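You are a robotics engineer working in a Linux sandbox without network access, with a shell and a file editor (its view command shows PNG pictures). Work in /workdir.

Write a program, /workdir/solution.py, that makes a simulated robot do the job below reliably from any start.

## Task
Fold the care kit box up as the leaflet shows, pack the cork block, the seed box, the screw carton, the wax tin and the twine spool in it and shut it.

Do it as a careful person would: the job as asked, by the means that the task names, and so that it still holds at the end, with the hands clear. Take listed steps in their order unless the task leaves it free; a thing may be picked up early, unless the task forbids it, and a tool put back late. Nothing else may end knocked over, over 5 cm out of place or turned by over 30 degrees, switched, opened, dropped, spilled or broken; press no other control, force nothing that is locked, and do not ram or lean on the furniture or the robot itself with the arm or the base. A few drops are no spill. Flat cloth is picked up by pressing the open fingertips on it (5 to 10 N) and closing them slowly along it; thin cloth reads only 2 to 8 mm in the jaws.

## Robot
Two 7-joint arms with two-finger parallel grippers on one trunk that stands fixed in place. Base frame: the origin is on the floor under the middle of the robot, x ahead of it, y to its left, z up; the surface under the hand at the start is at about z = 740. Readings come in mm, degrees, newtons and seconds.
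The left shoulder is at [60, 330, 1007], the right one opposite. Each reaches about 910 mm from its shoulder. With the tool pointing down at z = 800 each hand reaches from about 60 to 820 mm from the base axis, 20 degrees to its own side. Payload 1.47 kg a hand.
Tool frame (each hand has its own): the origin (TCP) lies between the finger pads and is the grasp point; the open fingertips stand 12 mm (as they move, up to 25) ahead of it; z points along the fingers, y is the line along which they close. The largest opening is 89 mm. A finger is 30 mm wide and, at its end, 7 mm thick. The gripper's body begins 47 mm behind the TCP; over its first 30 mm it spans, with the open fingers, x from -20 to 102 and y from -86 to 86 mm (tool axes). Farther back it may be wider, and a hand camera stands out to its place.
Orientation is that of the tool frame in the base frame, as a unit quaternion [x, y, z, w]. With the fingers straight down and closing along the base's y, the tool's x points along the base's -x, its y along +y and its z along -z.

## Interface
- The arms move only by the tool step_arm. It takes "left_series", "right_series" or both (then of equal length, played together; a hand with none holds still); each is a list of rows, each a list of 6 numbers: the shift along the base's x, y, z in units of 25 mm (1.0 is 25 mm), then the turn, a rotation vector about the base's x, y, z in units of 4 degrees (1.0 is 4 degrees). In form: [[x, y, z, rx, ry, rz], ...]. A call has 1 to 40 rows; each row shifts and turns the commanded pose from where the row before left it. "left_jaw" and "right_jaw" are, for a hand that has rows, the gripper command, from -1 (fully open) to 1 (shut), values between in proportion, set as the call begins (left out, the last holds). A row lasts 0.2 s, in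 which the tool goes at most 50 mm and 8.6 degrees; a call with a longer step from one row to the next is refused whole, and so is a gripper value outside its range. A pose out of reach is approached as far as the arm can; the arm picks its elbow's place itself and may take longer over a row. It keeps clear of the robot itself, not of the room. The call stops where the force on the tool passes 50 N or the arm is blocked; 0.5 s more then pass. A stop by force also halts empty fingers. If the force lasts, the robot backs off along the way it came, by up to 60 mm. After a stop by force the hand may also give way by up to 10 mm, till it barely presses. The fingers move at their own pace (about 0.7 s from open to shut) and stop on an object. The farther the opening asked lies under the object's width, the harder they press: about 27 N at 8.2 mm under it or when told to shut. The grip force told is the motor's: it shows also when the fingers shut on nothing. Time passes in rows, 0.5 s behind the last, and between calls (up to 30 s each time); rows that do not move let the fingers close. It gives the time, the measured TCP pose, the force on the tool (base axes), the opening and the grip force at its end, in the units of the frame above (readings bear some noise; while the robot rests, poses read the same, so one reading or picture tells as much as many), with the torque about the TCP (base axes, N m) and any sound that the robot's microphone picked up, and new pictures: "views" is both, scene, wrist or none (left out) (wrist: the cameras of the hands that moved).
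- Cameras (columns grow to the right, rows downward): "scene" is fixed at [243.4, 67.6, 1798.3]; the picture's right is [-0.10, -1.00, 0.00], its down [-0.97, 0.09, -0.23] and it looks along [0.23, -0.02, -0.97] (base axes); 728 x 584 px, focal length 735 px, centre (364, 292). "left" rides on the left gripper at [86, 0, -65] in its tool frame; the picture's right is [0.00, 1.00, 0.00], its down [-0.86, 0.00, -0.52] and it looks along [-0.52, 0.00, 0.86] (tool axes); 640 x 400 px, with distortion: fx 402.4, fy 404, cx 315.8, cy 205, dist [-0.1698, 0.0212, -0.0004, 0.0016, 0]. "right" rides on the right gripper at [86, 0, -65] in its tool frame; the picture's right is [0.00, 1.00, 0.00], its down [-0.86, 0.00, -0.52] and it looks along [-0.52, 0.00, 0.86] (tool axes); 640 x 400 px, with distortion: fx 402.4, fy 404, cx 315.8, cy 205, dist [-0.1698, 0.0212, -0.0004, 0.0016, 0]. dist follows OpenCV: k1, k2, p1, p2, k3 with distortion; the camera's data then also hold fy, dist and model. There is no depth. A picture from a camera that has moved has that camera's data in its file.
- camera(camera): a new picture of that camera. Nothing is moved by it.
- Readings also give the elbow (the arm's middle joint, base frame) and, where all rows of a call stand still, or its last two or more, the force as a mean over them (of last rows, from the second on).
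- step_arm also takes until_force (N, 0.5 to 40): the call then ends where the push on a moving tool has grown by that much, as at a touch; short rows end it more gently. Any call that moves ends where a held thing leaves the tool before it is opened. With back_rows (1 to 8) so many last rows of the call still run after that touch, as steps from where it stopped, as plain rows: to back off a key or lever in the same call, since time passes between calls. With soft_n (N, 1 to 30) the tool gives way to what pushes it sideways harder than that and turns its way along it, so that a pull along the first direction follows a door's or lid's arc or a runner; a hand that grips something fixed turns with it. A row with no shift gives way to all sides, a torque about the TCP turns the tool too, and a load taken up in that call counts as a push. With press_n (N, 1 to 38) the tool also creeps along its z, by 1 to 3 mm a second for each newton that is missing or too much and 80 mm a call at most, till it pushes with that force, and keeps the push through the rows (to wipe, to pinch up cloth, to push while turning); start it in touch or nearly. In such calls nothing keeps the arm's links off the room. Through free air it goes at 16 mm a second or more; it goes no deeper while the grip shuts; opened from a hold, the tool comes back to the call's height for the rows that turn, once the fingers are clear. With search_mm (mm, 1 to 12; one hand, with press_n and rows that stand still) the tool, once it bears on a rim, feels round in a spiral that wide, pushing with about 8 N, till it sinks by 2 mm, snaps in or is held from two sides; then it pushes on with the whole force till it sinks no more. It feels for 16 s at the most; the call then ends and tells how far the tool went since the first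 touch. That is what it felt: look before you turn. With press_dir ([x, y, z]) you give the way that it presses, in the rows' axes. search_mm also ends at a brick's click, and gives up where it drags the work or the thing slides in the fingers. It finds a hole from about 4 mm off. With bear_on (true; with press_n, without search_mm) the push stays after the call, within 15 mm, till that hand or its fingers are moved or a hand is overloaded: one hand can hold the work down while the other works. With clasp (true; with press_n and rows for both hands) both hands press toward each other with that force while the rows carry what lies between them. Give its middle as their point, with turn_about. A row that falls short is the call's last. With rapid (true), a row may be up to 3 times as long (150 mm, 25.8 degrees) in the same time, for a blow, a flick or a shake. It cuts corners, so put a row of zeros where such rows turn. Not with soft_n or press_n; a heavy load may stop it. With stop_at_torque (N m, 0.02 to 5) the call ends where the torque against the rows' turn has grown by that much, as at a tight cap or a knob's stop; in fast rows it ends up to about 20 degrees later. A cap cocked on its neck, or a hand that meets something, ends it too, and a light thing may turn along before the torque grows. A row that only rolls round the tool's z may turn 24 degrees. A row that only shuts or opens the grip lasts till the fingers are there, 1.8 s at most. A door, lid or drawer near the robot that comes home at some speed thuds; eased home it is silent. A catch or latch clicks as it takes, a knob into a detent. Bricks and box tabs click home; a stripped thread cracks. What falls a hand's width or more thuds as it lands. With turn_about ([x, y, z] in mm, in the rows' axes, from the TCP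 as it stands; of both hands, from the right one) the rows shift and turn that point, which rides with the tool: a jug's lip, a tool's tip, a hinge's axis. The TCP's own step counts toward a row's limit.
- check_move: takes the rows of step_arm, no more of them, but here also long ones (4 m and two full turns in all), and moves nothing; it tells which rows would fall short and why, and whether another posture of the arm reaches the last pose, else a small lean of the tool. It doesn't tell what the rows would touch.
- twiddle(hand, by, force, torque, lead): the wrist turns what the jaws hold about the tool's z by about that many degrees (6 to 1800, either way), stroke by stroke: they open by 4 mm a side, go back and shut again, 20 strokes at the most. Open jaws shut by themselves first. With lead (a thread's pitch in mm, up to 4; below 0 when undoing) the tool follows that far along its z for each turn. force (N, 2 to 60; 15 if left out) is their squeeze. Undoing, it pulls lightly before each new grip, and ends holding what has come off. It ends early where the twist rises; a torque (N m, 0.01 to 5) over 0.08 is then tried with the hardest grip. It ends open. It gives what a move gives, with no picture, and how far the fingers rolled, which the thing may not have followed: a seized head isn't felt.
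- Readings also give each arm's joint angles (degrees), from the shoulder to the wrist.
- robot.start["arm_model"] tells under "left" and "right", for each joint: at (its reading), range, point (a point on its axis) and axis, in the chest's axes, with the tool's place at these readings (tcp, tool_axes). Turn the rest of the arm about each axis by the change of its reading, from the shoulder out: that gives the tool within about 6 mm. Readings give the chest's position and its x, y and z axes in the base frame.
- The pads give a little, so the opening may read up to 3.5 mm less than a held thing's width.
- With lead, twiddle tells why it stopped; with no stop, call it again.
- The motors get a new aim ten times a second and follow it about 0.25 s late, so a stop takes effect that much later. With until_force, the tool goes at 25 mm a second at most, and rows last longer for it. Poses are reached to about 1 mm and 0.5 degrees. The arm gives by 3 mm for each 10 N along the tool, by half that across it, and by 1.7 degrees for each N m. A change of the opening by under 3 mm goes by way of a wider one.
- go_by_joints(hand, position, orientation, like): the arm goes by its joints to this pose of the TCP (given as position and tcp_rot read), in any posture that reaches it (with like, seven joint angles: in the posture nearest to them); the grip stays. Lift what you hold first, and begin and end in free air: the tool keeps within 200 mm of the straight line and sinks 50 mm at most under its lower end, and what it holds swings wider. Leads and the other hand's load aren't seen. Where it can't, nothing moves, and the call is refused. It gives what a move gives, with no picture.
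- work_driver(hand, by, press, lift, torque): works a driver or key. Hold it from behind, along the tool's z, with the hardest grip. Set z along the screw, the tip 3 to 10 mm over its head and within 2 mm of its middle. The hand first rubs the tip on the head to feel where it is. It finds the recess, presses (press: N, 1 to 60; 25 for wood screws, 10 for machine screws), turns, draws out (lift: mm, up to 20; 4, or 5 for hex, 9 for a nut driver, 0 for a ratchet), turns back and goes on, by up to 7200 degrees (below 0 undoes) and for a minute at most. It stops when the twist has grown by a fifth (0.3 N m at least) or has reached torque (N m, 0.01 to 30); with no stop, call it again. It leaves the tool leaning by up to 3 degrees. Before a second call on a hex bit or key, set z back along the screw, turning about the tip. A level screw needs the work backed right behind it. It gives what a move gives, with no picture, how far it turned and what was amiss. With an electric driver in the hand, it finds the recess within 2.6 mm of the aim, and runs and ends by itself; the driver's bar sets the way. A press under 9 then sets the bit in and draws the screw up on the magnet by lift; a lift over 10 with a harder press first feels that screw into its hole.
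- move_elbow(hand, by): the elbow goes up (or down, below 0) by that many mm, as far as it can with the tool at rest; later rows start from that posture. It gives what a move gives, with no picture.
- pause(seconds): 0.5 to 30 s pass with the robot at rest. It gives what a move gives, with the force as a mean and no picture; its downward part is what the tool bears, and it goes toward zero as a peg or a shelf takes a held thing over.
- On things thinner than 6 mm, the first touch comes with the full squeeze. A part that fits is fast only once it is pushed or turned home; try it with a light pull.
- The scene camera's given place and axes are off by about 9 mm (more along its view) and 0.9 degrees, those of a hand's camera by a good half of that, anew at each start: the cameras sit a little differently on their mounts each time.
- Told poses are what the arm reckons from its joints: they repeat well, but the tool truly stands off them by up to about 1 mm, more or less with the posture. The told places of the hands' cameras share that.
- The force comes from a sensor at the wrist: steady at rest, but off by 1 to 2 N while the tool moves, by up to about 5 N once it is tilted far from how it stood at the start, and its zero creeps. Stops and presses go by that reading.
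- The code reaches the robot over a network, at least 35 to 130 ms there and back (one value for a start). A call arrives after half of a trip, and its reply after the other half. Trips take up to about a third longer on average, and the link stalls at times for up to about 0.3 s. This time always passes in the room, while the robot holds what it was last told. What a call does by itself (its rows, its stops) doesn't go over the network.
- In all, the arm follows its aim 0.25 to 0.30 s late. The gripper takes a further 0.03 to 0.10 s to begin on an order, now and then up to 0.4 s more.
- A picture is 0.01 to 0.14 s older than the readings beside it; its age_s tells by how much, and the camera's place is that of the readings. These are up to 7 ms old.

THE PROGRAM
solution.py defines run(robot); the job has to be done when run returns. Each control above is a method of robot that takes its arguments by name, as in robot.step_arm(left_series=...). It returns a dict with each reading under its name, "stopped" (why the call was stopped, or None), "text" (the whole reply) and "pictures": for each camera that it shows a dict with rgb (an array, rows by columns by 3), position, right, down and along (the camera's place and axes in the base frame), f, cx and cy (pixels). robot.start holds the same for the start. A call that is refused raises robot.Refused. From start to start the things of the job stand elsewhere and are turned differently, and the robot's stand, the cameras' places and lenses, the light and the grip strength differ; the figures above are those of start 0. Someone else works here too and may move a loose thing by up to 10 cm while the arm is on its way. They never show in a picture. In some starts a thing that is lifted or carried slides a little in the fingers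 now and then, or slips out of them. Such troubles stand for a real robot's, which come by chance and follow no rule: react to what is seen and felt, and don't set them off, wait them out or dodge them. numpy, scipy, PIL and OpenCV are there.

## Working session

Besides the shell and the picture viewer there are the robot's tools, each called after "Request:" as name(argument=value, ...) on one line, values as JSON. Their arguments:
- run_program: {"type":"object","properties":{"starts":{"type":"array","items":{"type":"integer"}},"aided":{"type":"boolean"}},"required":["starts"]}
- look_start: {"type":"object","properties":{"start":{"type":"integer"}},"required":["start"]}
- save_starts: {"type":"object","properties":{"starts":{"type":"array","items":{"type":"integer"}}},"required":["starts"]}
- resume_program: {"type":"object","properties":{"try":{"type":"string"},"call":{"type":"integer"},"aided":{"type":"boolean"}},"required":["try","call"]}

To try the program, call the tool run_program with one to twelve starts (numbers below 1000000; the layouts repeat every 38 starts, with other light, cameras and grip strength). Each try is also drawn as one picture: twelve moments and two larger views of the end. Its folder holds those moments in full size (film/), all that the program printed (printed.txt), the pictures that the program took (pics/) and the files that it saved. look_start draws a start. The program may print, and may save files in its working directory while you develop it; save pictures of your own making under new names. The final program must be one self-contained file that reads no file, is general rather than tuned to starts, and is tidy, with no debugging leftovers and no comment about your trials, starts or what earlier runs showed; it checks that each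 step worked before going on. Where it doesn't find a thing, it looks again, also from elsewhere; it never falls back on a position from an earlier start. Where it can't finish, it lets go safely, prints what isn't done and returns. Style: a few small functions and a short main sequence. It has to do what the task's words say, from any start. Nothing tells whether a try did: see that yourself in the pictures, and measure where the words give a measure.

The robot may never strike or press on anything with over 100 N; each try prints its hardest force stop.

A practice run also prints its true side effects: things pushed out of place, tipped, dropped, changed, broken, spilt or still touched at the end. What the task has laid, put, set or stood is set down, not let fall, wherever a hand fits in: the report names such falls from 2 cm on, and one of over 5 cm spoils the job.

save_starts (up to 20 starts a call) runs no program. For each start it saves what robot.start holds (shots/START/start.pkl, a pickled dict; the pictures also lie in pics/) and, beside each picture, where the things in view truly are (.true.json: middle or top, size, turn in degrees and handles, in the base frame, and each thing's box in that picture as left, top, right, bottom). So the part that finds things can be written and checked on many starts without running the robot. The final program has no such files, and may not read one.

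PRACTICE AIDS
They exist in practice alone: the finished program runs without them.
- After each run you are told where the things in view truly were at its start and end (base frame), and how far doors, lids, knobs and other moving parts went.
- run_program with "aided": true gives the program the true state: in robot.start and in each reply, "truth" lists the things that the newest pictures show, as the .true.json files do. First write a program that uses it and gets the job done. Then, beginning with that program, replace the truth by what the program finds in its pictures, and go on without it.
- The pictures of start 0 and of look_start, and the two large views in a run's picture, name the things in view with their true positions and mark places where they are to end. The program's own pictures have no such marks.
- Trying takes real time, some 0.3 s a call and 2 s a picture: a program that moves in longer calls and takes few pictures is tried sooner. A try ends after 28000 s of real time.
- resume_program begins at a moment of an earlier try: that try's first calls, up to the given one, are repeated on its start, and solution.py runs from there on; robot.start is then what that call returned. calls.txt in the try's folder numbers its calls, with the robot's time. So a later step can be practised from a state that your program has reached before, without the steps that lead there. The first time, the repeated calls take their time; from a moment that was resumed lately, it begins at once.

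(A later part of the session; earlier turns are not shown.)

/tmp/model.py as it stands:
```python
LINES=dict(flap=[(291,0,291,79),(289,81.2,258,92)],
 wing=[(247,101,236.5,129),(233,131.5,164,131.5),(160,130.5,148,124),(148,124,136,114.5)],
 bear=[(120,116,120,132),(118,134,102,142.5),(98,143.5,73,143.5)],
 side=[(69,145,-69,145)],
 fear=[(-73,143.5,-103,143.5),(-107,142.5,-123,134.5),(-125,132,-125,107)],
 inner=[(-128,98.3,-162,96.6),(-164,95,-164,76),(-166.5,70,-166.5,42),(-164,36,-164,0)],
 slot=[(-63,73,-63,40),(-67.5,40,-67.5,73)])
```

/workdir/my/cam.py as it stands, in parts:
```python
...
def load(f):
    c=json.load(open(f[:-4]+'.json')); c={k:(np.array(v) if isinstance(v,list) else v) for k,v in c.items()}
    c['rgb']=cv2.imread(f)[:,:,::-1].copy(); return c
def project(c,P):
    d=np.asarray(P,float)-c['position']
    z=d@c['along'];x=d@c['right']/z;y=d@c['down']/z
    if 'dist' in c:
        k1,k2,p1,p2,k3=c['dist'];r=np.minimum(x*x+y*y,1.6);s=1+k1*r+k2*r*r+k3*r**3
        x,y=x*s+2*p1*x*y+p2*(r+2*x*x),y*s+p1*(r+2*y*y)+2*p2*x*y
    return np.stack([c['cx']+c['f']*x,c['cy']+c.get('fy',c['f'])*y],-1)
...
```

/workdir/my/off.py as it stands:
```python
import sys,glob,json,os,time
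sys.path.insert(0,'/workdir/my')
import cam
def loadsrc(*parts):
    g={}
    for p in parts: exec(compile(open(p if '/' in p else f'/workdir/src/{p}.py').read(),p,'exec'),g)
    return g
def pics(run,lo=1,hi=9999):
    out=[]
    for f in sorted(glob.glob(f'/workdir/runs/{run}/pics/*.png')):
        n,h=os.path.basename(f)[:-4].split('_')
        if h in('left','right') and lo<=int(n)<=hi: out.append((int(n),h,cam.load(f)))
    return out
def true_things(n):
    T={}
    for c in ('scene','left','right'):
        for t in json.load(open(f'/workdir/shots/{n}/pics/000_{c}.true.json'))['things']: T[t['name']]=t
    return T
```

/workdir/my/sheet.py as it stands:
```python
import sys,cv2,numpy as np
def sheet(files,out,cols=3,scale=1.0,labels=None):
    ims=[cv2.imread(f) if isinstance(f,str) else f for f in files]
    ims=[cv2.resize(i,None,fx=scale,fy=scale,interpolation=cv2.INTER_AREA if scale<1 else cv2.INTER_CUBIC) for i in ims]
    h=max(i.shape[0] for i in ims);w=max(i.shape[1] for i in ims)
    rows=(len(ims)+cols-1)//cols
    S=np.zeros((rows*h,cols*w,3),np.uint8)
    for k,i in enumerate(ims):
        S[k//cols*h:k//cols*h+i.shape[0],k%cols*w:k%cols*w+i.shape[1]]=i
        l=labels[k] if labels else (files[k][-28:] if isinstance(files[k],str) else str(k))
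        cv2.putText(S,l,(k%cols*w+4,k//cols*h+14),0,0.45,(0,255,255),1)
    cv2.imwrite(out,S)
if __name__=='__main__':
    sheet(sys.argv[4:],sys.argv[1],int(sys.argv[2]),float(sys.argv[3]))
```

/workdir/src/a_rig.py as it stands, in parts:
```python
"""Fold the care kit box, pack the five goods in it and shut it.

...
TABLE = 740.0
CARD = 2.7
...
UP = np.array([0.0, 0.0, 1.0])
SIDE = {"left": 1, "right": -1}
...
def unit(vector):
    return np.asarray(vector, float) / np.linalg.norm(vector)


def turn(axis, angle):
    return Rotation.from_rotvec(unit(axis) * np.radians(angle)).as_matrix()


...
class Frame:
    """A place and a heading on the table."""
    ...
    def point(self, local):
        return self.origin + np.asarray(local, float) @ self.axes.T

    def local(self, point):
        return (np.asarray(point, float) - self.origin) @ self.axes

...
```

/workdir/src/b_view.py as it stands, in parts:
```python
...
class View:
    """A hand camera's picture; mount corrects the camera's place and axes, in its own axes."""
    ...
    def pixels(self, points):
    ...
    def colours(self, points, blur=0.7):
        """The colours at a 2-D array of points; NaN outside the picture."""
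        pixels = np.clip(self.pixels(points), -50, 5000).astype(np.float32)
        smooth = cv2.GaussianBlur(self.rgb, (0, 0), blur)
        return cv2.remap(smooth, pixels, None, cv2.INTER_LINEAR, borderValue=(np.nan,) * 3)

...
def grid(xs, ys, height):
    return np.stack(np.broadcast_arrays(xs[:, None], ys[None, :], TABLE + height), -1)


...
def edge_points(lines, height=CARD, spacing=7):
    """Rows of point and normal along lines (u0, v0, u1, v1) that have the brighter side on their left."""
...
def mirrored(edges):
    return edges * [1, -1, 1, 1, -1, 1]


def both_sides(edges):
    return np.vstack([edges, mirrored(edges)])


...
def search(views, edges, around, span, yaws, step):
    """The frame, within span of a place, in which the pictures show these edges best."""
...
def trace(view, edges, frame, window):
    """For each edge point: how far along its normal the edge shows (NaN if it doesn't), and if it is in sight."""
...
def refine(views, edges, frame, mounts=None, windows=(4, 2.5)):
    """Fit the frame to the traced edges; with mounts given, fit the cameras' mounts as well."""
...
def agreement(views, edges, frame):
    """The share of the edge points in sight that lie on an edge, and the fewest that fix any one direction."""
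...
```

```bash
cd /workdir; cat > /tmp/t2.py <<'E'
import sys;sys.path.insert(0,'/workdir/my')
from off import *
globals().update(loadsrc('a_rig','b_view','/tmp/model.py'))
np.set_printoptions(precision=2,suppress=True,linewidth=200)
L=[np.array(l,float) for v in LINES.values() for l in v]
D={}
for n in (7,12,17,23,25):
    mounts={h:np.zeros(6) for h in SIDE}
    V=[View(p,h,mounts[h]) for k,h,p in pics(f'046_start{n}')]
    T=true_things(n)['care kit box']
    D[n]=[V,mounts,Frame(*T['centre'][:2],T['yaw']+90),T]
for it in range(5):
    E=both_sides(edge_points(L))
    for n,d in D.items(): d[2]=refine(d[0],E,d[2],d[1],(10,7,4,2.5,2) if it==0 else (3,2))
    for i,l in enumerate(L):
        e=edge_points([l],spacing=3);s=(np.arange(len(e))+.5)/len(e)
        r=np.array([trace(v,ee,d[2],4)[0] for d in D.values() for v in d[0] for ee in (e,mirrored(e))])
        m=np.nanmedian(r,0);ok=np.isfinite(m)
        straight=l[0]==l[2] or l[1]==l[3]
        a,b=(0,np.mean(np.clip(r[np.isfinite(r)],np.nanmedian(r)-.6,np.nanmedian(r)+.6))) if straight else np.polyfit(s[ok],m[ok],1)
        if l[1]==145: b=0
        nn=e[0,3:5];l[:2]+=nn*b;l[2:]+=nn*(a+b)
    # anchor u: front ear end and back ear end symmetric hinge unknown -> keep front ear end
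for l in L: print(tuple(l.round(1).tolist()))
for n,d in D.items():
    f=d[2];P=[t for k,t in true_things(n).items() if k.startswith('care kit box') and 'pivot' in t]
    print(n,np.array([f.x,f.y,f.yaw]),d[3]['centre'],agreement(d[0],E,f),d[1])
    print('    ',' '.join('%s %s'%(''.join(w[0] for w in t['name'].split()[3:]),f.local(t['centre'])[:2].round(1)) for t in P))
E
python3 /tmp/t2.py 2>&1 | grep -v Warn
```

```text
(291.9, 0.0, 291.9, 79.0)
(289.2, 81.7, 258.1, 92.2)
(248.9, 101.7, 238.0, 129.6)
(233.0, 132.2, 164.0, 132.2)
(160.1, 130.4, 148.0, 124.0)
(148.0, 124.1, 135.5, 115.1)
(123.2, 116.0, 123.2, 132.0)
(118.6, 135.2, 102.4, 143.2)
(98.0, 142.9, 73.0, 142.9)
(69.0, 145.0, -69.0, 145.0)
(-73.0, 142.9, -103.0, 142.9)
(-106.8, 142.1, -122.8, 134.1)
(-125.1, 132.0, -125.1, 107.0)
(-128.0, 98.7, -162.0, 96.2)
(-163.4, 95.0, -163.4, 76.0)
(-166.5, 70.0, -166.5, 42.0)
(-163.5, 36.0, -163.5, 0.0)
(-63.7, 73.0, -63.7, 40.0)
(-68.1, 40.0, -68.1, 73.0)
7 [ 590.74 -251.76  -16.67] [592.0, -252.0, 741.0] (np.float64(0.9635108481262328), np.float64(472.14223855918857)) {'left': array([-0.57, -0.66, -5.82, -0.44,  0.03, -0.45]), 'right': array([-2.53, -5.97, -2.7 ,  0.49,  0.25, -0.24])}
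     iw [-143.     0.8] wt [-118.9    0.7] fw [-93.9   0.9] lfe [-95.2 123.6] ls [  1.9 123.5] rfe [ -96.8 -122.1] lbe [ 97.1 122.8]
12 [ 462.07 -235.87  -16.39] [464.0, -236.0, 741.0] (np.float64(0.909423604757548), np.float64(398.61254516777774)) {'left': array([ 4.59,  1.47,  8.14, -0.01, -0.5 ,  0.47]), 'right': array([ 0.22,  1.49,  0.5 , -0.1 , -0.19, -0.26])}
     fw [-94.    0.4] wt [-119.     0.3] iw [-142.8   -0.4] rfe [ -95.2 -123. ] lfe [-96.6 122.6] rs [   2.6 -122.4] ls [  1.2 123.2] bw [97.8  0.5]
17 [416.13 -76.19 -32.76] [418.0, -76.0, 741.0] (np.float64(0.9638447971781305), np.float64(404.3584652402413)) {'left': array([-1.91,  0.06,  0.55, -0.45,  0.88, -0.24]), 'right': array([-1.78,  5.52,  1.34, -0.16,  0.1 , -0.1 ])}
     fw [-93.9   1.6] wt [-119.2    2. ] iw [-143.     2.1] ls [  2.9 124.6] rs [   0.9 -121.7] bw [97.4 -0.1] lfe [-94.7 124.8] rfe [ -96.8 -121.5]
23 [568.95 -18.47 -19.52] [570.0, -20.0, 741.0] (np.float64(0.9138840070298769), np.float64(434.9180149664958)) {'left': array([-5.01,  1.13,  8.59, -0.3 ,  0.7 , -0.54]), 'right': array([ 0.98, -4.61, 12.06, -0.12,  0.13,  0.02])}
     fw [-95.   -1.3] wt [-119.6   -0.5] iw [-144.    -0.7] rfe [ -97.1 -124.1] lfe [-96.4 122.3] rs [   0.7 -124.5] ls [  1.4 121.9] bw [97.  -1.2]
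25 [ 622.25 -257.84   -8.08] [622.0, -258.0, 741.0] (np.float64(0.9215686274509803), np.float64(439.79953212439347)) {'left': array([-3.12,  1.54, -4.43, -0.26,  0.03,  0.06]), 'right': array([-0.36, -1.63, -0.79,  0.15,  0.32,  0.04])}
     iw [-144.6   -0.5] wt [-120.4   -0.1] fw [-95.1  -0.5] rfe [ -97.9 -123.1] lfe [-97.4 122.4] rs [   0.1 -123.4] ls [  0.5 123.1] bw [95.8 -0.7] rbe [  95. -123.]
```

```bash
cd /workdir; cat > src/c_model.py <<'E'


# ---------------------------------------------------------------- the box

# The left half of each panel's cut edge while it lies flat.
CUTS = {
    "flap": edge_points([(290.6, 0, 290.6, 79), (287.9, 81.7, 256.8, 92.2)]),
    "wing": edge_points([(247.6, 101.7, 236.7, 129.6), (231.7, 132.2, 162.7, 132.2),
                         (158.8, 130.4, 146.7, 124), (146.7, 124, 134.2, 115.1)]),
    "back ear": edge_points([(121.9, 116, 121.9, 132), (117.3, 135.2, 101.1, 143.2), (97, 142.9, 72, 142.9)]),
    "side": edge_points([(69, 145, -69, 145)]),
    "front ear": edge_points([(-73, 142.9, -104, 142.9), (-108.1, 142.1, -124.1, 134.1), (-126.4, 132, -126.4, 107)]),
    "inner wall": edge_points([(-129.3, 98.7, -163.3, 96.2), (-164.8, 95, -164.8, 76),
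                               (-167.8, 70, -167.8, 42), (-164.8, 36, -164.8, 0)]),
    "slot": edge_points([(-65, 73, -65, 40), (-69.4, 40, -69.4, 73)]),
}
BLANK = both_sides(np.vstack(list(CUTS.values())))
E
cat > /tmp/t3.py <<'E'
import sys;sys.path.insert(0,'/workdir/my')
from off import *
from sheet import sheet
globals().update(loadsrc('a_rig','b_view','c_model'))
np.set_printoptions(precision=2,suppress=True,linewidth=200)
ims=[]
for n in (7,12,16,25):
    mounts={h:np.zeros(6) for h in SIDE}
    V=[View(p,h,mounts[h]) for k,h,p in pics(f'046_start{n}')]
    f=search(V,BLANK[::2],Frame(540,-100),320,range(0,360,3),4);f=refine(V,BLANK,f,mounts,(10,7,4,2.5,2))
    xs=np.arange(200,960,4.);ys=np.arange(-680,480,4.)
    S=[];C=[]
    for v in V:
        c=v.colours(grid(xs,ys,0),2)
        # card colour in this view
        card=np.nanmedian(v.colours(f.point(grid(np.arange(-60,240,10.),np.arange(-90,90,10.),CARD)-[0,0,TABLE])).reshape(-1,3),0)
        l=np.log((c+5)/(card+5));a=l[...,0]-l[...,2];b=l[...,1]-(l[...,0]+l[...,2])/2
        S.append(np.dstack([a,b,l.mean(-1)]));C.append(c)
    S=np.array(S)
    m=np.nanmedian(np.array(C),0);s=np.nanmedian(S,0)
    ims+=[np.nan_to_num(m)[::-1,::-1,::-1].astype(np.uint8)]+[cv2.applyColorMap(np.clip(128+np.nan_to_num(s[::-1,::-1,k])*g,0,255).astype(np.uint8),cv2.COLORMAP_JET) for k,g in ((0,200),(1,400),(2,80))]
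sheet(ims,'/tmp/a.png',4,1.5)
E
python3 /tmp/t3.py 2>&1 | grep -v Warn
```

```text
  m=np.nanmedian(np.array(C),0);s=np.nanmedian(S,0)
```

View /tmp/a.png

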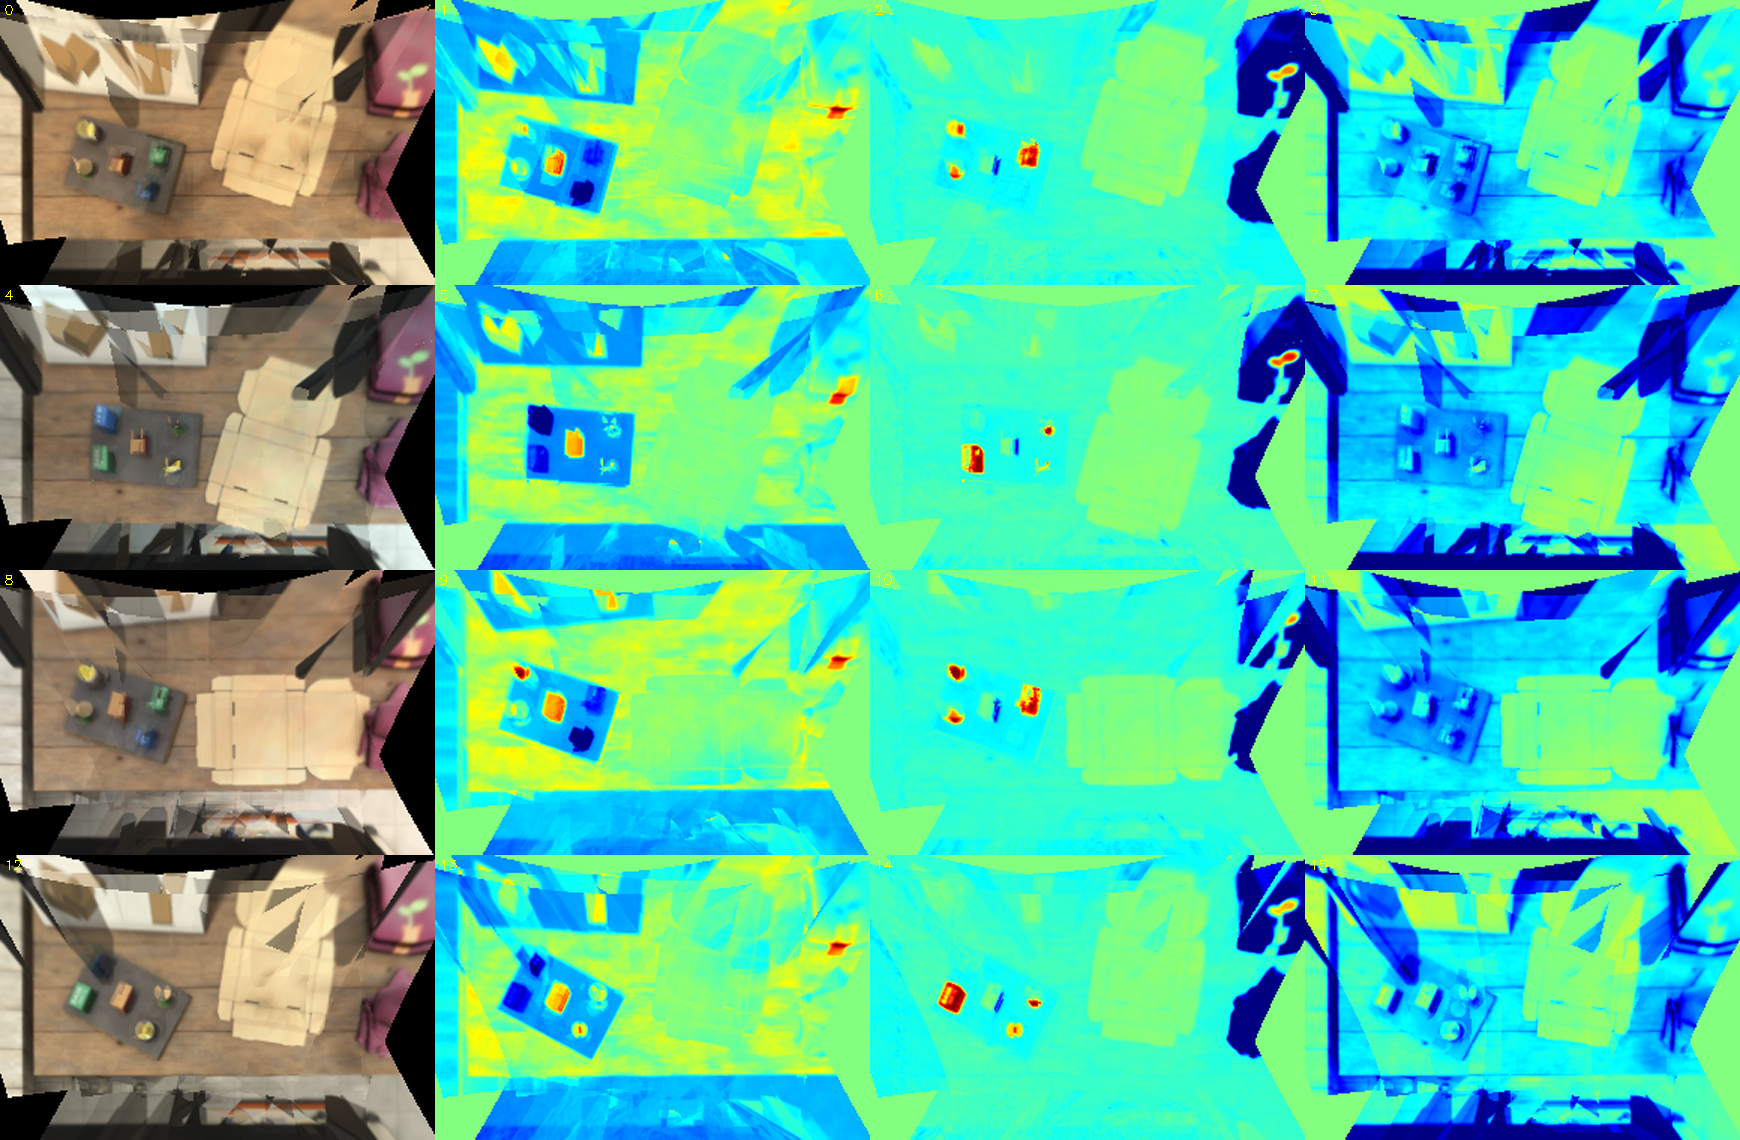

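```bash
cd /workdir; cat > /tmp/t4.py <<'E'
import sys;sys.path.insert(0,'/workdir/my')
from off import *
from sheet import sheet
import cv2,numpy as np
names=['cork block','seed box','screw carton','wax tin','twine spool']
rows=[]
for nm in names:
    r=[]
    for n in (1,2,5,7,9,12,13,14,17,20,22,24,27):
        c=cam.load(f'shots/{n}/pics/000_left.png');T=true_things(n)
        im=np.zeros((130,130,3),np.uint8)
        if nm in T:
            p=cam.project(c,T[nm]['centre']);s=c['f']/np.linalg.norm(c['position']-T[nm]['centre'])
            k=1.35/s
            im=cv2.warpAffine(c['rgb'][:,:,::-1].copy(),np.array([[k,0,65-k*p[0]],[0,k,65-k*p[1]]]),(130,130),flags=cv2.INTER_CUBIC)
        r.append(im)
    rows.append(np.hstack(r))
cv2.imwrite('/tmp/a.png',np.vstack(rows))
E
python3 /tmp/t4.py
```

```text
(no output)
```

View /tmp/a.png

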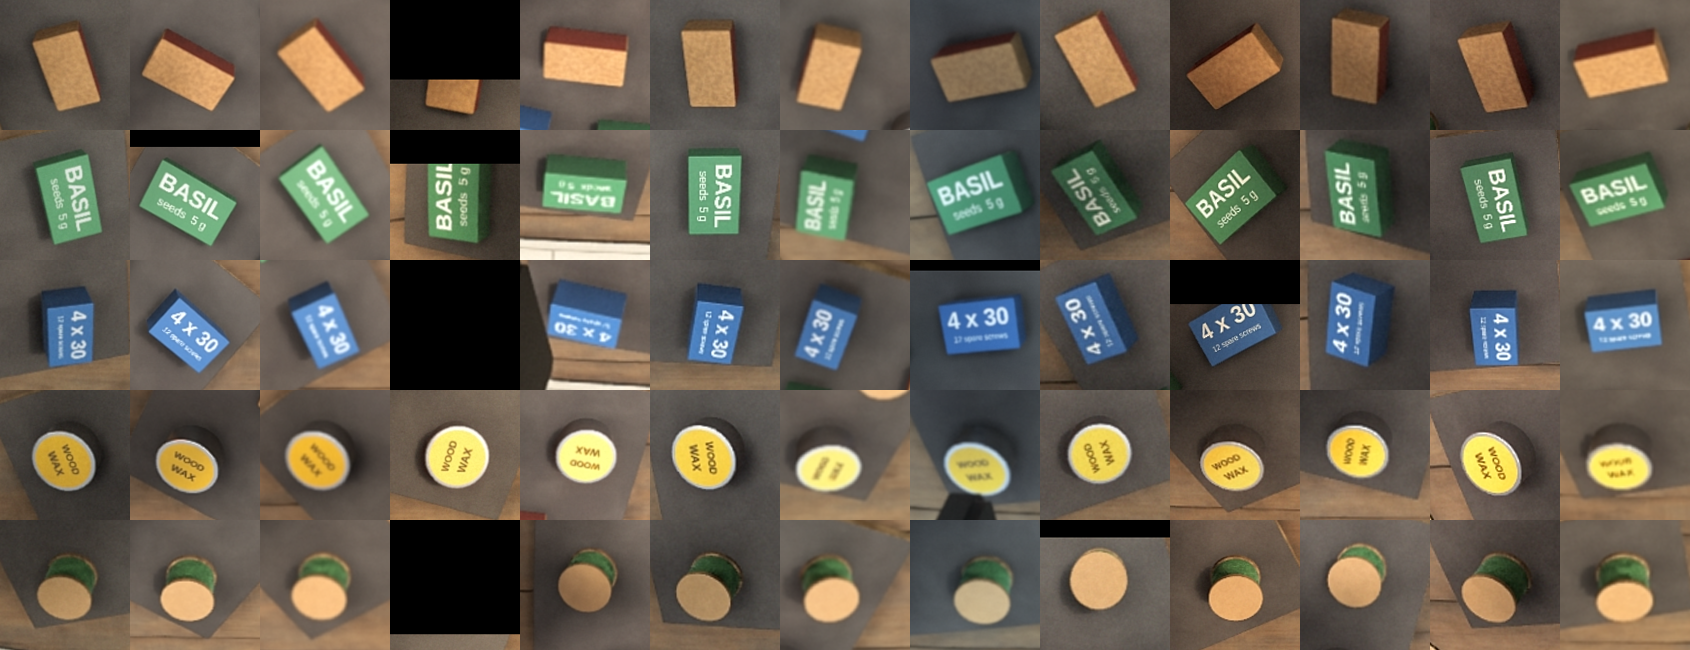

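```bash
cd /workdir; cat > /tmp/t5.py <<'E'
import sys;sys.path.insert(0,'/workdir/my')
from off import *
globals().update(loadsrc('a_rig','b_view','c_model'))
np.set_printoptions(precision=2,suppress=True,linewidth=200)
def tint(c):
    l=np.log(c+5);return np.stack([l[...,0]-l[...,2],l[...,1]-(l[...,0]+l[...,2])/2,l.mean(-1)],-1)
S={}
for n in range(28):
  T=true_things(n)
  for hand in ('left','right'):
    v=View(cam.load(f'shots/{n}/pics/000_{hand}.png'),hand,np.zeros(6))
    b=T['care kit box'];B=Frame(*b['centre'][:2],b['yaw']+90)
    def med(P):
        c=v.colours(np.array(P)[None])[0];px=v.pixels(np.array(P));ok=np.isfinite(c[:,0])&(px[:,1]<280)
        return np.median(tint(c[ok]),0) if ok.sum()>len(P)*.15 else None
    wood=med(B.point(BLANK[:,:3]+12*BLANK[:,3:])[BLANK[:,0]>-120])
    if wood is None: continue
    def add(k,P):
        m=med(P)
        if m is not None: S.setdefault(k,[]).append(m-wood)
    S.setdefault('wood abs',[]).append(wood)
    add('card',B.point(BLANK[:,:3]-12*BLANK[:,3:]))
    for nm in ['cork block','seed box','screw carton','wax tin','twine spool','goods board']:
        if nm not in T: continue
        t=T[nm];F=Frame(*t['centre'][:2],t['yaw']);a,bb,h=t['size'];top=t['foot_top_z'][1]-740
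        if max(abs(v.pixels(np.array(t['centre']))-[320,150])/[300,125])>1: continue
        g=np.linspace(-.3,.3,7)
        add(nm+' top',F.point([[x*a,y*bb,top] for x in g for y in g]))
        d=F.local(v.position)
        if nm in('cork block','seed box','screw carton'):
            if abs(d[1])>150: add(nm+' long',F.point([[x*a,np.sign(d[1])*bb/2,top-h/2] for x in g]))
            if abs(d[0])>150: add(nm+' end',F.point([[np.sign(d[0])*a/2,y*bb,top-h/2] for y in g]))
        if nm=='twine spool' and np.hypot(*d[:2])>200:
            e=unit([d[0],d[1],0]);add('twine',F.point([turn(UP,x*100)@e*16+[0,0,top-17] for x in g]))
for k,v in sorted(S.items()):
    v=np.array(v);print('%-20s'%k,len(v),'min',np.percentile(v,3,0),'med',np.median(v,0),'max',np.percentile(v,97,0))
E
python3 /tmp/t5.py
```

```text
card                 45 min [-0.11  0.01  0.09] med [-0.03  0.04  0.46] max [-0.    0.07  0.59]
cork block end       27 min [-0.3  -0.04 -0.95] med [ 0.23  0.02 -0.52] max [0.31 0.04 0.26]
cork block long      19 min [ 0.19 -0.28 -1.34] med [ 0.38 -0.25 -0.94] max [ 0.46 -0.15 -0.54]
cork block top       37 min [ 0.17  0.   -0.33] med [0.23 0.04 0.27] max [0.25 0.06 0.46]
goods board top      36 min [-0.33 -0.07 -0.65] med [-0.31 -0.02 -0.26] max [-0.26 -0.02 -0.08]
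screw carton end     19 min [-1.24 -0.07 -1.01] med [-1.1  -0.02 -0.66] max [-0.51  0.   -0.12]
screw carton long    18 min [-1.19 -0.06 -1.22] med [-1.09 -0.03 -0.83] max [-0.55 -0.01 -0.41]
screw carton top     32 min [-1.22 -0.03 -0.16] med [-1.08 -0.01  0.1 ] max [-0.96  0.02  0.41]
seed box end         22 min [-0.59 -0.04 -1.37] med [-0.44  0.29 -0.85] max [-0.29  0.39 -0.16]
seed box long        18 min [-0.56  0.08 -1.33] med [-0.5   0.32 -0.94] max [-0.35  0.38 -0.35]
seed box top         34 min [-0.56  0.19 -0.33] med [-0.51  0.24  0.14] max [-0.48  0.33  0.42]
twine                16 min [-0.36  0.33 -1.36] med [-0.31  0.4  -0.8 ] max [-0.16  0.43 -0.16]
twine spool top      23 min [ 0.07  0.02 -0.11] med [0.14 0.04 0.31] max [0.17 0.05 0.59]
wax tin top          31 min [ 0.16  0.22 -0.12] med [0.54 0.33 0.31] max [0.93 0.44 0.53]
wood abs             49 min [ 0.32 -0.01  4.64] med [0.45 0.02 4.81] max [0.56 0.05 5.03]
```

```bash
cd /workdir; for r in 024 025 026; do echo == $r; grep -v '^right_\|^left_\|^chest\|^$' runs/${r}_start4/printed.txt | cut -c1-150 | sed 's/ls=[0-9]* //;s/rs=[0-9]* //;s/[lr][fb]e=[0-9]* //g' | head -32; done; echo == 045; cut -c1-150 runs/045_start4/printed.txt | head -60
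```

```text
== 024
1  [479.0, -195.0, 741.0] -86.0 0 fw=9 wt=71 iw=2 rbe=83
4 hold left [44.  74.7 27. ] F [ 0.7  2.4 27.8] gap 0.0 t 155.5
5  [479.0, -193.0, 741.0] -85.0 0 fw=9 wt=71 iw=2 rbe=83
9  [479.0, -193.0, 741.0] -85.0 0 fw=9 wt=72 iw=2 rbe=83
10 lifted right [-72.5 -54.7  44.1] F [-7.3 -1.2  1.4] gap 64.7 t 162.4
11  [479.0, -193.0, 741.0] -85.0 0 fw=44 wt=69 iw=2 rbe=83
12  right [-43.  -52.9  47. ] F [-4.9  0.2  3.4] gap 64.4 t 164.3
13  [480.0, -193.0, 741.0] -85.0 0 fw=89 wt=60 iw=1 rbe=83
14  right [-43.7 -54.1  31.3] F [-2.7 -0.2  2.3] gap 64.1 t 165.6
15  [480.0, -193.0, 741.0] -84.0 0 fw=88 wt=60 iw=1 rbe=83
16  right [-45.5 -54.2  24. ] F [-1.9  0.9  5.5] gap 64.4 t 166.7
17  [480.0, -193.0, 741.0] -84.0 0 fw=85 wt=63 iw=2 rbe=83
18  right [-43.7 -54.1  19.9] F [-2.8  0.2 17.2] gap 67.3 t 168.7
19  [480.0, -193.0, 741.0] -84.0 0 fw=85 wt=67 iw=3 rbe=83
21  [480.0, -193.0, 741.0] -84.0 0 fw=86 wt=67 iw=3 rbe=83
23  left [-62.7  77.   64.9] F [1.5 0.  3.8] gap 38.3 t 175.8
24  [480.0, -193.0, 741.0] -84.0 0 fw=86 wt=96 iw=7 rbe=83
25  left [-62.   76.6  50.8] F [2.  1.7 7. ] gap 38.9 t 177.5
26  [480.0, -193.0, 741.0] -84.0 0 fw=87 wt=95 iw=35 rbe=83
27  left [-61.4  76.9  37.8] F [ 3.4 -0.4  6.4] gap 40.0 t 179.0
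28  [480.0, -193.0, 741.0] -84.0 0 fw=88 wt=98 iw=53 rbe=83
29  left [-60.8  76.9  30.5] F [ 6.3 -0.4  8.7] gap 40.9 t 180.3
30  [480.0, -193.0, 741.0] -84.0 0 fw=88 wt=98 iw=59 rbe=83
31  left [-60.5  76.8  32.3] F [ 7.   2.1 13. ] gap 36.0 t 182.3
32  [479.0, -193.0, 741.0] -84.0 0 fw=88 wt=98 iw=60 rbe=83
33  left [-64.   75.7  32. ] F [ 8.1  3.1 17.9] gap 25.2 t 184.4
34  [479.0, -193.0, 741.0] -84.0 0 fw=88 wt=97 iw=60 rbe=83
35  left [-66.   76.   31.8] F [13.3 -2.1 14.2] gap 24.1 t 185.9
36  [478.0, -193.0, 741.0] -84.0 0 fw=88 wt=94 iw=64 rbe=83
37  left [-68.8  76.4  31.9] F [16.  -3.5 15.6] gap 23.5 t 187.4
38  [477.0, -192.0, 741.0] -83.0 0 fw=88 wt=93 iw=67 rbe=83
38  right [-45.5 -52.7  20. ] F [-1.5  0.3 20.4] gap 66.4 t 187.4
== 025
1  [480.0, -193.0, 741.0] -84.0 0 fw=86 iw=3 wt=67 rbe=83
3  left [-58.   77.4  34. ] F [ 1.3 -0.2  4.1] gap 47.6 t 175.7
4  [480.0, -193.0, 741.0] -84.0 0 fw=88 iw=50 wt=92 rbe=83
5  left [-58.6  77.6  26.2] F [1.  1.9 5.5] gap 46.7 t 177.2
6  [480.0, -193.0, 741.0] -84.0 0 fw=88 iw=37 wt=97 rbe=83
7  left [-60.9  77.8  26.3] F [8.1 1.  3.9] gap 48.1 t 178.8
8  [479.0, -193.0, 741.0] -84.0 0 fw=88 iw=38 wt=97 rbe=83
9  left [-65.5  77.7  28. ] F [8.6 2.6 4.8] gap 31.3 t 180.4
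10  [477.0, -192.0, 741.0] -82.0 0 fw=88 iw=56 wt=97 rbe=83
11  left [-67.7  77.7  27.8] F [5.7 3.2 5.4] gap 26.4 t 182.4
12  [477.0, -192.0, 741.0] -82.0 0 fw=89 iw=65 wt=94 rbe=83
13  left [-71.2  77.6  28.5] F [2.8 4.7 4. ] gap 20.9 t 183.9
14  [477.0, -192.0, 741.0] -83.0 0 fw=88 iw=85 wt=81 rbe=83
15  left [-73.6  77.2  28.5] F [-0.5  5.2  4.1] gap 15.7 t 186.0
16  [478.0, -193.0, 741.0] -83.0 0 fw=89 iw=100 wt=72 rbe=83
17  left [-73.8  77.1  28.5] F [-0.4  4.9  1.8] gap 15.1 t 187.5
18  [479.0, -193.0, 743.0] -84.0 1 fw=89 iw=102 wt=71 bw=-1
18  right [-44.7 -53.8  20.1] F [-1.5 -0.8 21.4] gap 67.3 t 187.5
== 026
1  [478.0, -193.0, 741.0] -83.0 0 iw=100 fw=89 wt=72 lbe=83
2  left [-70.4  78.1  28.7] F [3.1 6.7 2.3] gap 14.5 t 187.6
3  [478.0, -193.0, 741.0] -83.0 0 iw=101 fw=89 wt=72 lbe=83
left joints allow a turn about the tool's z of: [360.0, -60.0]
4  left [-70.6  77.1  29.2] F [2.2 7.3 3.6] gap 9.3 t 189.7
5  [478.0, -193.0, 741.0] -83.0 0 iw=109 fw=90 wt=72 lbe=83
left joints allow a turn about the tool's z of: [360.0, -60.0]
   ! heard: click, click
6  left [-70.9  77.2  29.3] F [ 0.3 -0.1  0. ] gap 30.4 t 191.8
7  [478.0, -193.0, 741.0] -83.0 0 iw=98 fw=89 wt=81 lbe=83
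10  [478.0, -193.0, 741.0] -83.0 0 iw=98 fw=89 wt=81 lbe=83
   ! stopped in row 3 (right hand): the held thing left the tool; the commanded pose is now the measured one
13  [476.0, -193.0, 741.0] -83.0 0 iw=98 fw=89 wt=81 lbe=83
15  [476.0, -193.0, 741.0] -83.0 0 iw=98 fw=89 wt=81 lbe=83
== 045
1  [405.0, -169.0, 742.0] -92.0 0 lf=89 rlw=90 llw=89
3  [405.0, -168.0, 742.0] -92.0 0 lf=120 rlw=90 llw=89?
4  right [156.9 -50.  179.4] F [2.1 1.5 1. ] gap 3.2 t 345.4
5  [403.0, -169.0, 742.0] -93.0 0 lf=66 rlw=90 l=14 llw=89
9  [405.0, -168.0, 742.0] -92.0 0 lf=66 rlw=90 llw=89? bw=16
12  [404.0, -169.0, 743.0] -93.0 1 lf=67 rlw=90 l=24 llw=89 bw=16?
14  [404.0, -168.0, 742.0] -92.0 0 lf=67 rlw=90 l=8 llw=89? bw=41
18  [481.0, -170.0, 741.0] -90.0 0 lf=67 rlw=90 l=8 llw=89 bw=40
like [  52.2    7.3   10.5  118.   -25.9   48.2 -101.1] 0.017621808529151937
21  [482.0, -170.0, 741.0] -90.0 0 lf=67 rlw=90 l=8 llw=89? bw=40?
23  right [35.5  0.6 90.9] F [2.3 0.7 2.2] gap 0.0 t 387.1
24  [480.0, -170.0, 741.0] -90.0 0 lf=67 rlw=90? l=68 llw=89 bw=91
25  left [-99.4   0.2  72. ] F [ 0.1 -0.1  0.2] gap 88.7 t 389.2
26  [480.0, -170.0, 741.0] -90.0 0 lf=67 rlw=90 l=68 llw=89 bw=91
27  left [-94.1  -0.5  67.9] F [-0.5 -0.1  0.1] gap 88.7 t 390.4
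28  [481.0, -170.0, 741.0] -90.0 0 lf=69 rlw=90 l=68 llw=89 bw=90
29  left [-87.8  -0.4  64.3] F [-1.4 -1.1 -0.1] gap 88.7 t 391.5
30  [481.0, -170.0, 741.0] -90.0 0 lf=82 rlw=90 l=68 llw=89 bw=90
   ! left hand out of reach, approached as far as the arm can: row 2 (row 2: the arm would meet the other arm; short by 3.0 mm and 0.0 degrees)
31  left [-86.1  -0.4  64.2] F [-1.7 -1.2 -0.4] gap 88.7 t 392.6
32  [481.0, -170.0, 741.0] -90.0 0 lf=85 rlw=90 l=68 llw=89 bw=90
33  right [34.8  0.6 86.4] F [2.1 0.2 7.2] gap 0.0 t 395.4
34  [481.0, -170.0, 741.0] -90.0 0 lf=98 rlw=90 l=74 llw=89 bw=90
35  right [32.8  0.5 77.1] F [3.6 0.9 8.2] gap 0.0 t 397.1
36  [481.0, -170.0, 741.0] -90.0 0 lf=98 rlw=90 l=83 llw=89 bw=90
38  [479.0, -171.0, 741.0] -90.0 0 lf=93 rlw=90 l=87 llw=89 bw=90
39  right [31.2 -0.6 71.1] F [-1.1 -0.5  3.3] gap 0.0 t 399.9
40  [480.0, -171.0, 741.0] -90.0 0 lf=91 rlw=90? l=89 llw=89 bw=90
41  right [32.   0.1 69.9] F [-2.1 -2.1  7.6] gap 0.0 t 400.8
42  [481.0, -171.0, 741.0] -90.0 0 lf=90 rlw=90? l=91 llw=89 bw=90
43  right [33.   0.6 68.6] F [-6.1 -3.2 20.1] gap 0.0 t 401.9
44  [482.0, -170.0, 741.0] -90.0 0 lf=87 rlw=90? l=93 llw=89 bw=90
46  [482.0, -170.0, 741.0] -90.0 0 lf=85 rlw=90? l=95 llw=89 bw=88
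48  [479.0, -171.0, 741.0] -90.0 0 lf=88 rlw=90? l=92 llw=89 bw=90
50  [479.0, -171.0, 741.0] -90.0 0 lf=86 rlw=90? l=94 llw=89 bw=87
53  [479.0, -171.0, 741.0] -90.0 0 lf=86 rlw=90 l=94 llw=89 bw=87?
56  [479.0, -171.0, 741.0] -90.0 0 lf=86 rlw=90 l=94 llw=89 bw=87?
```

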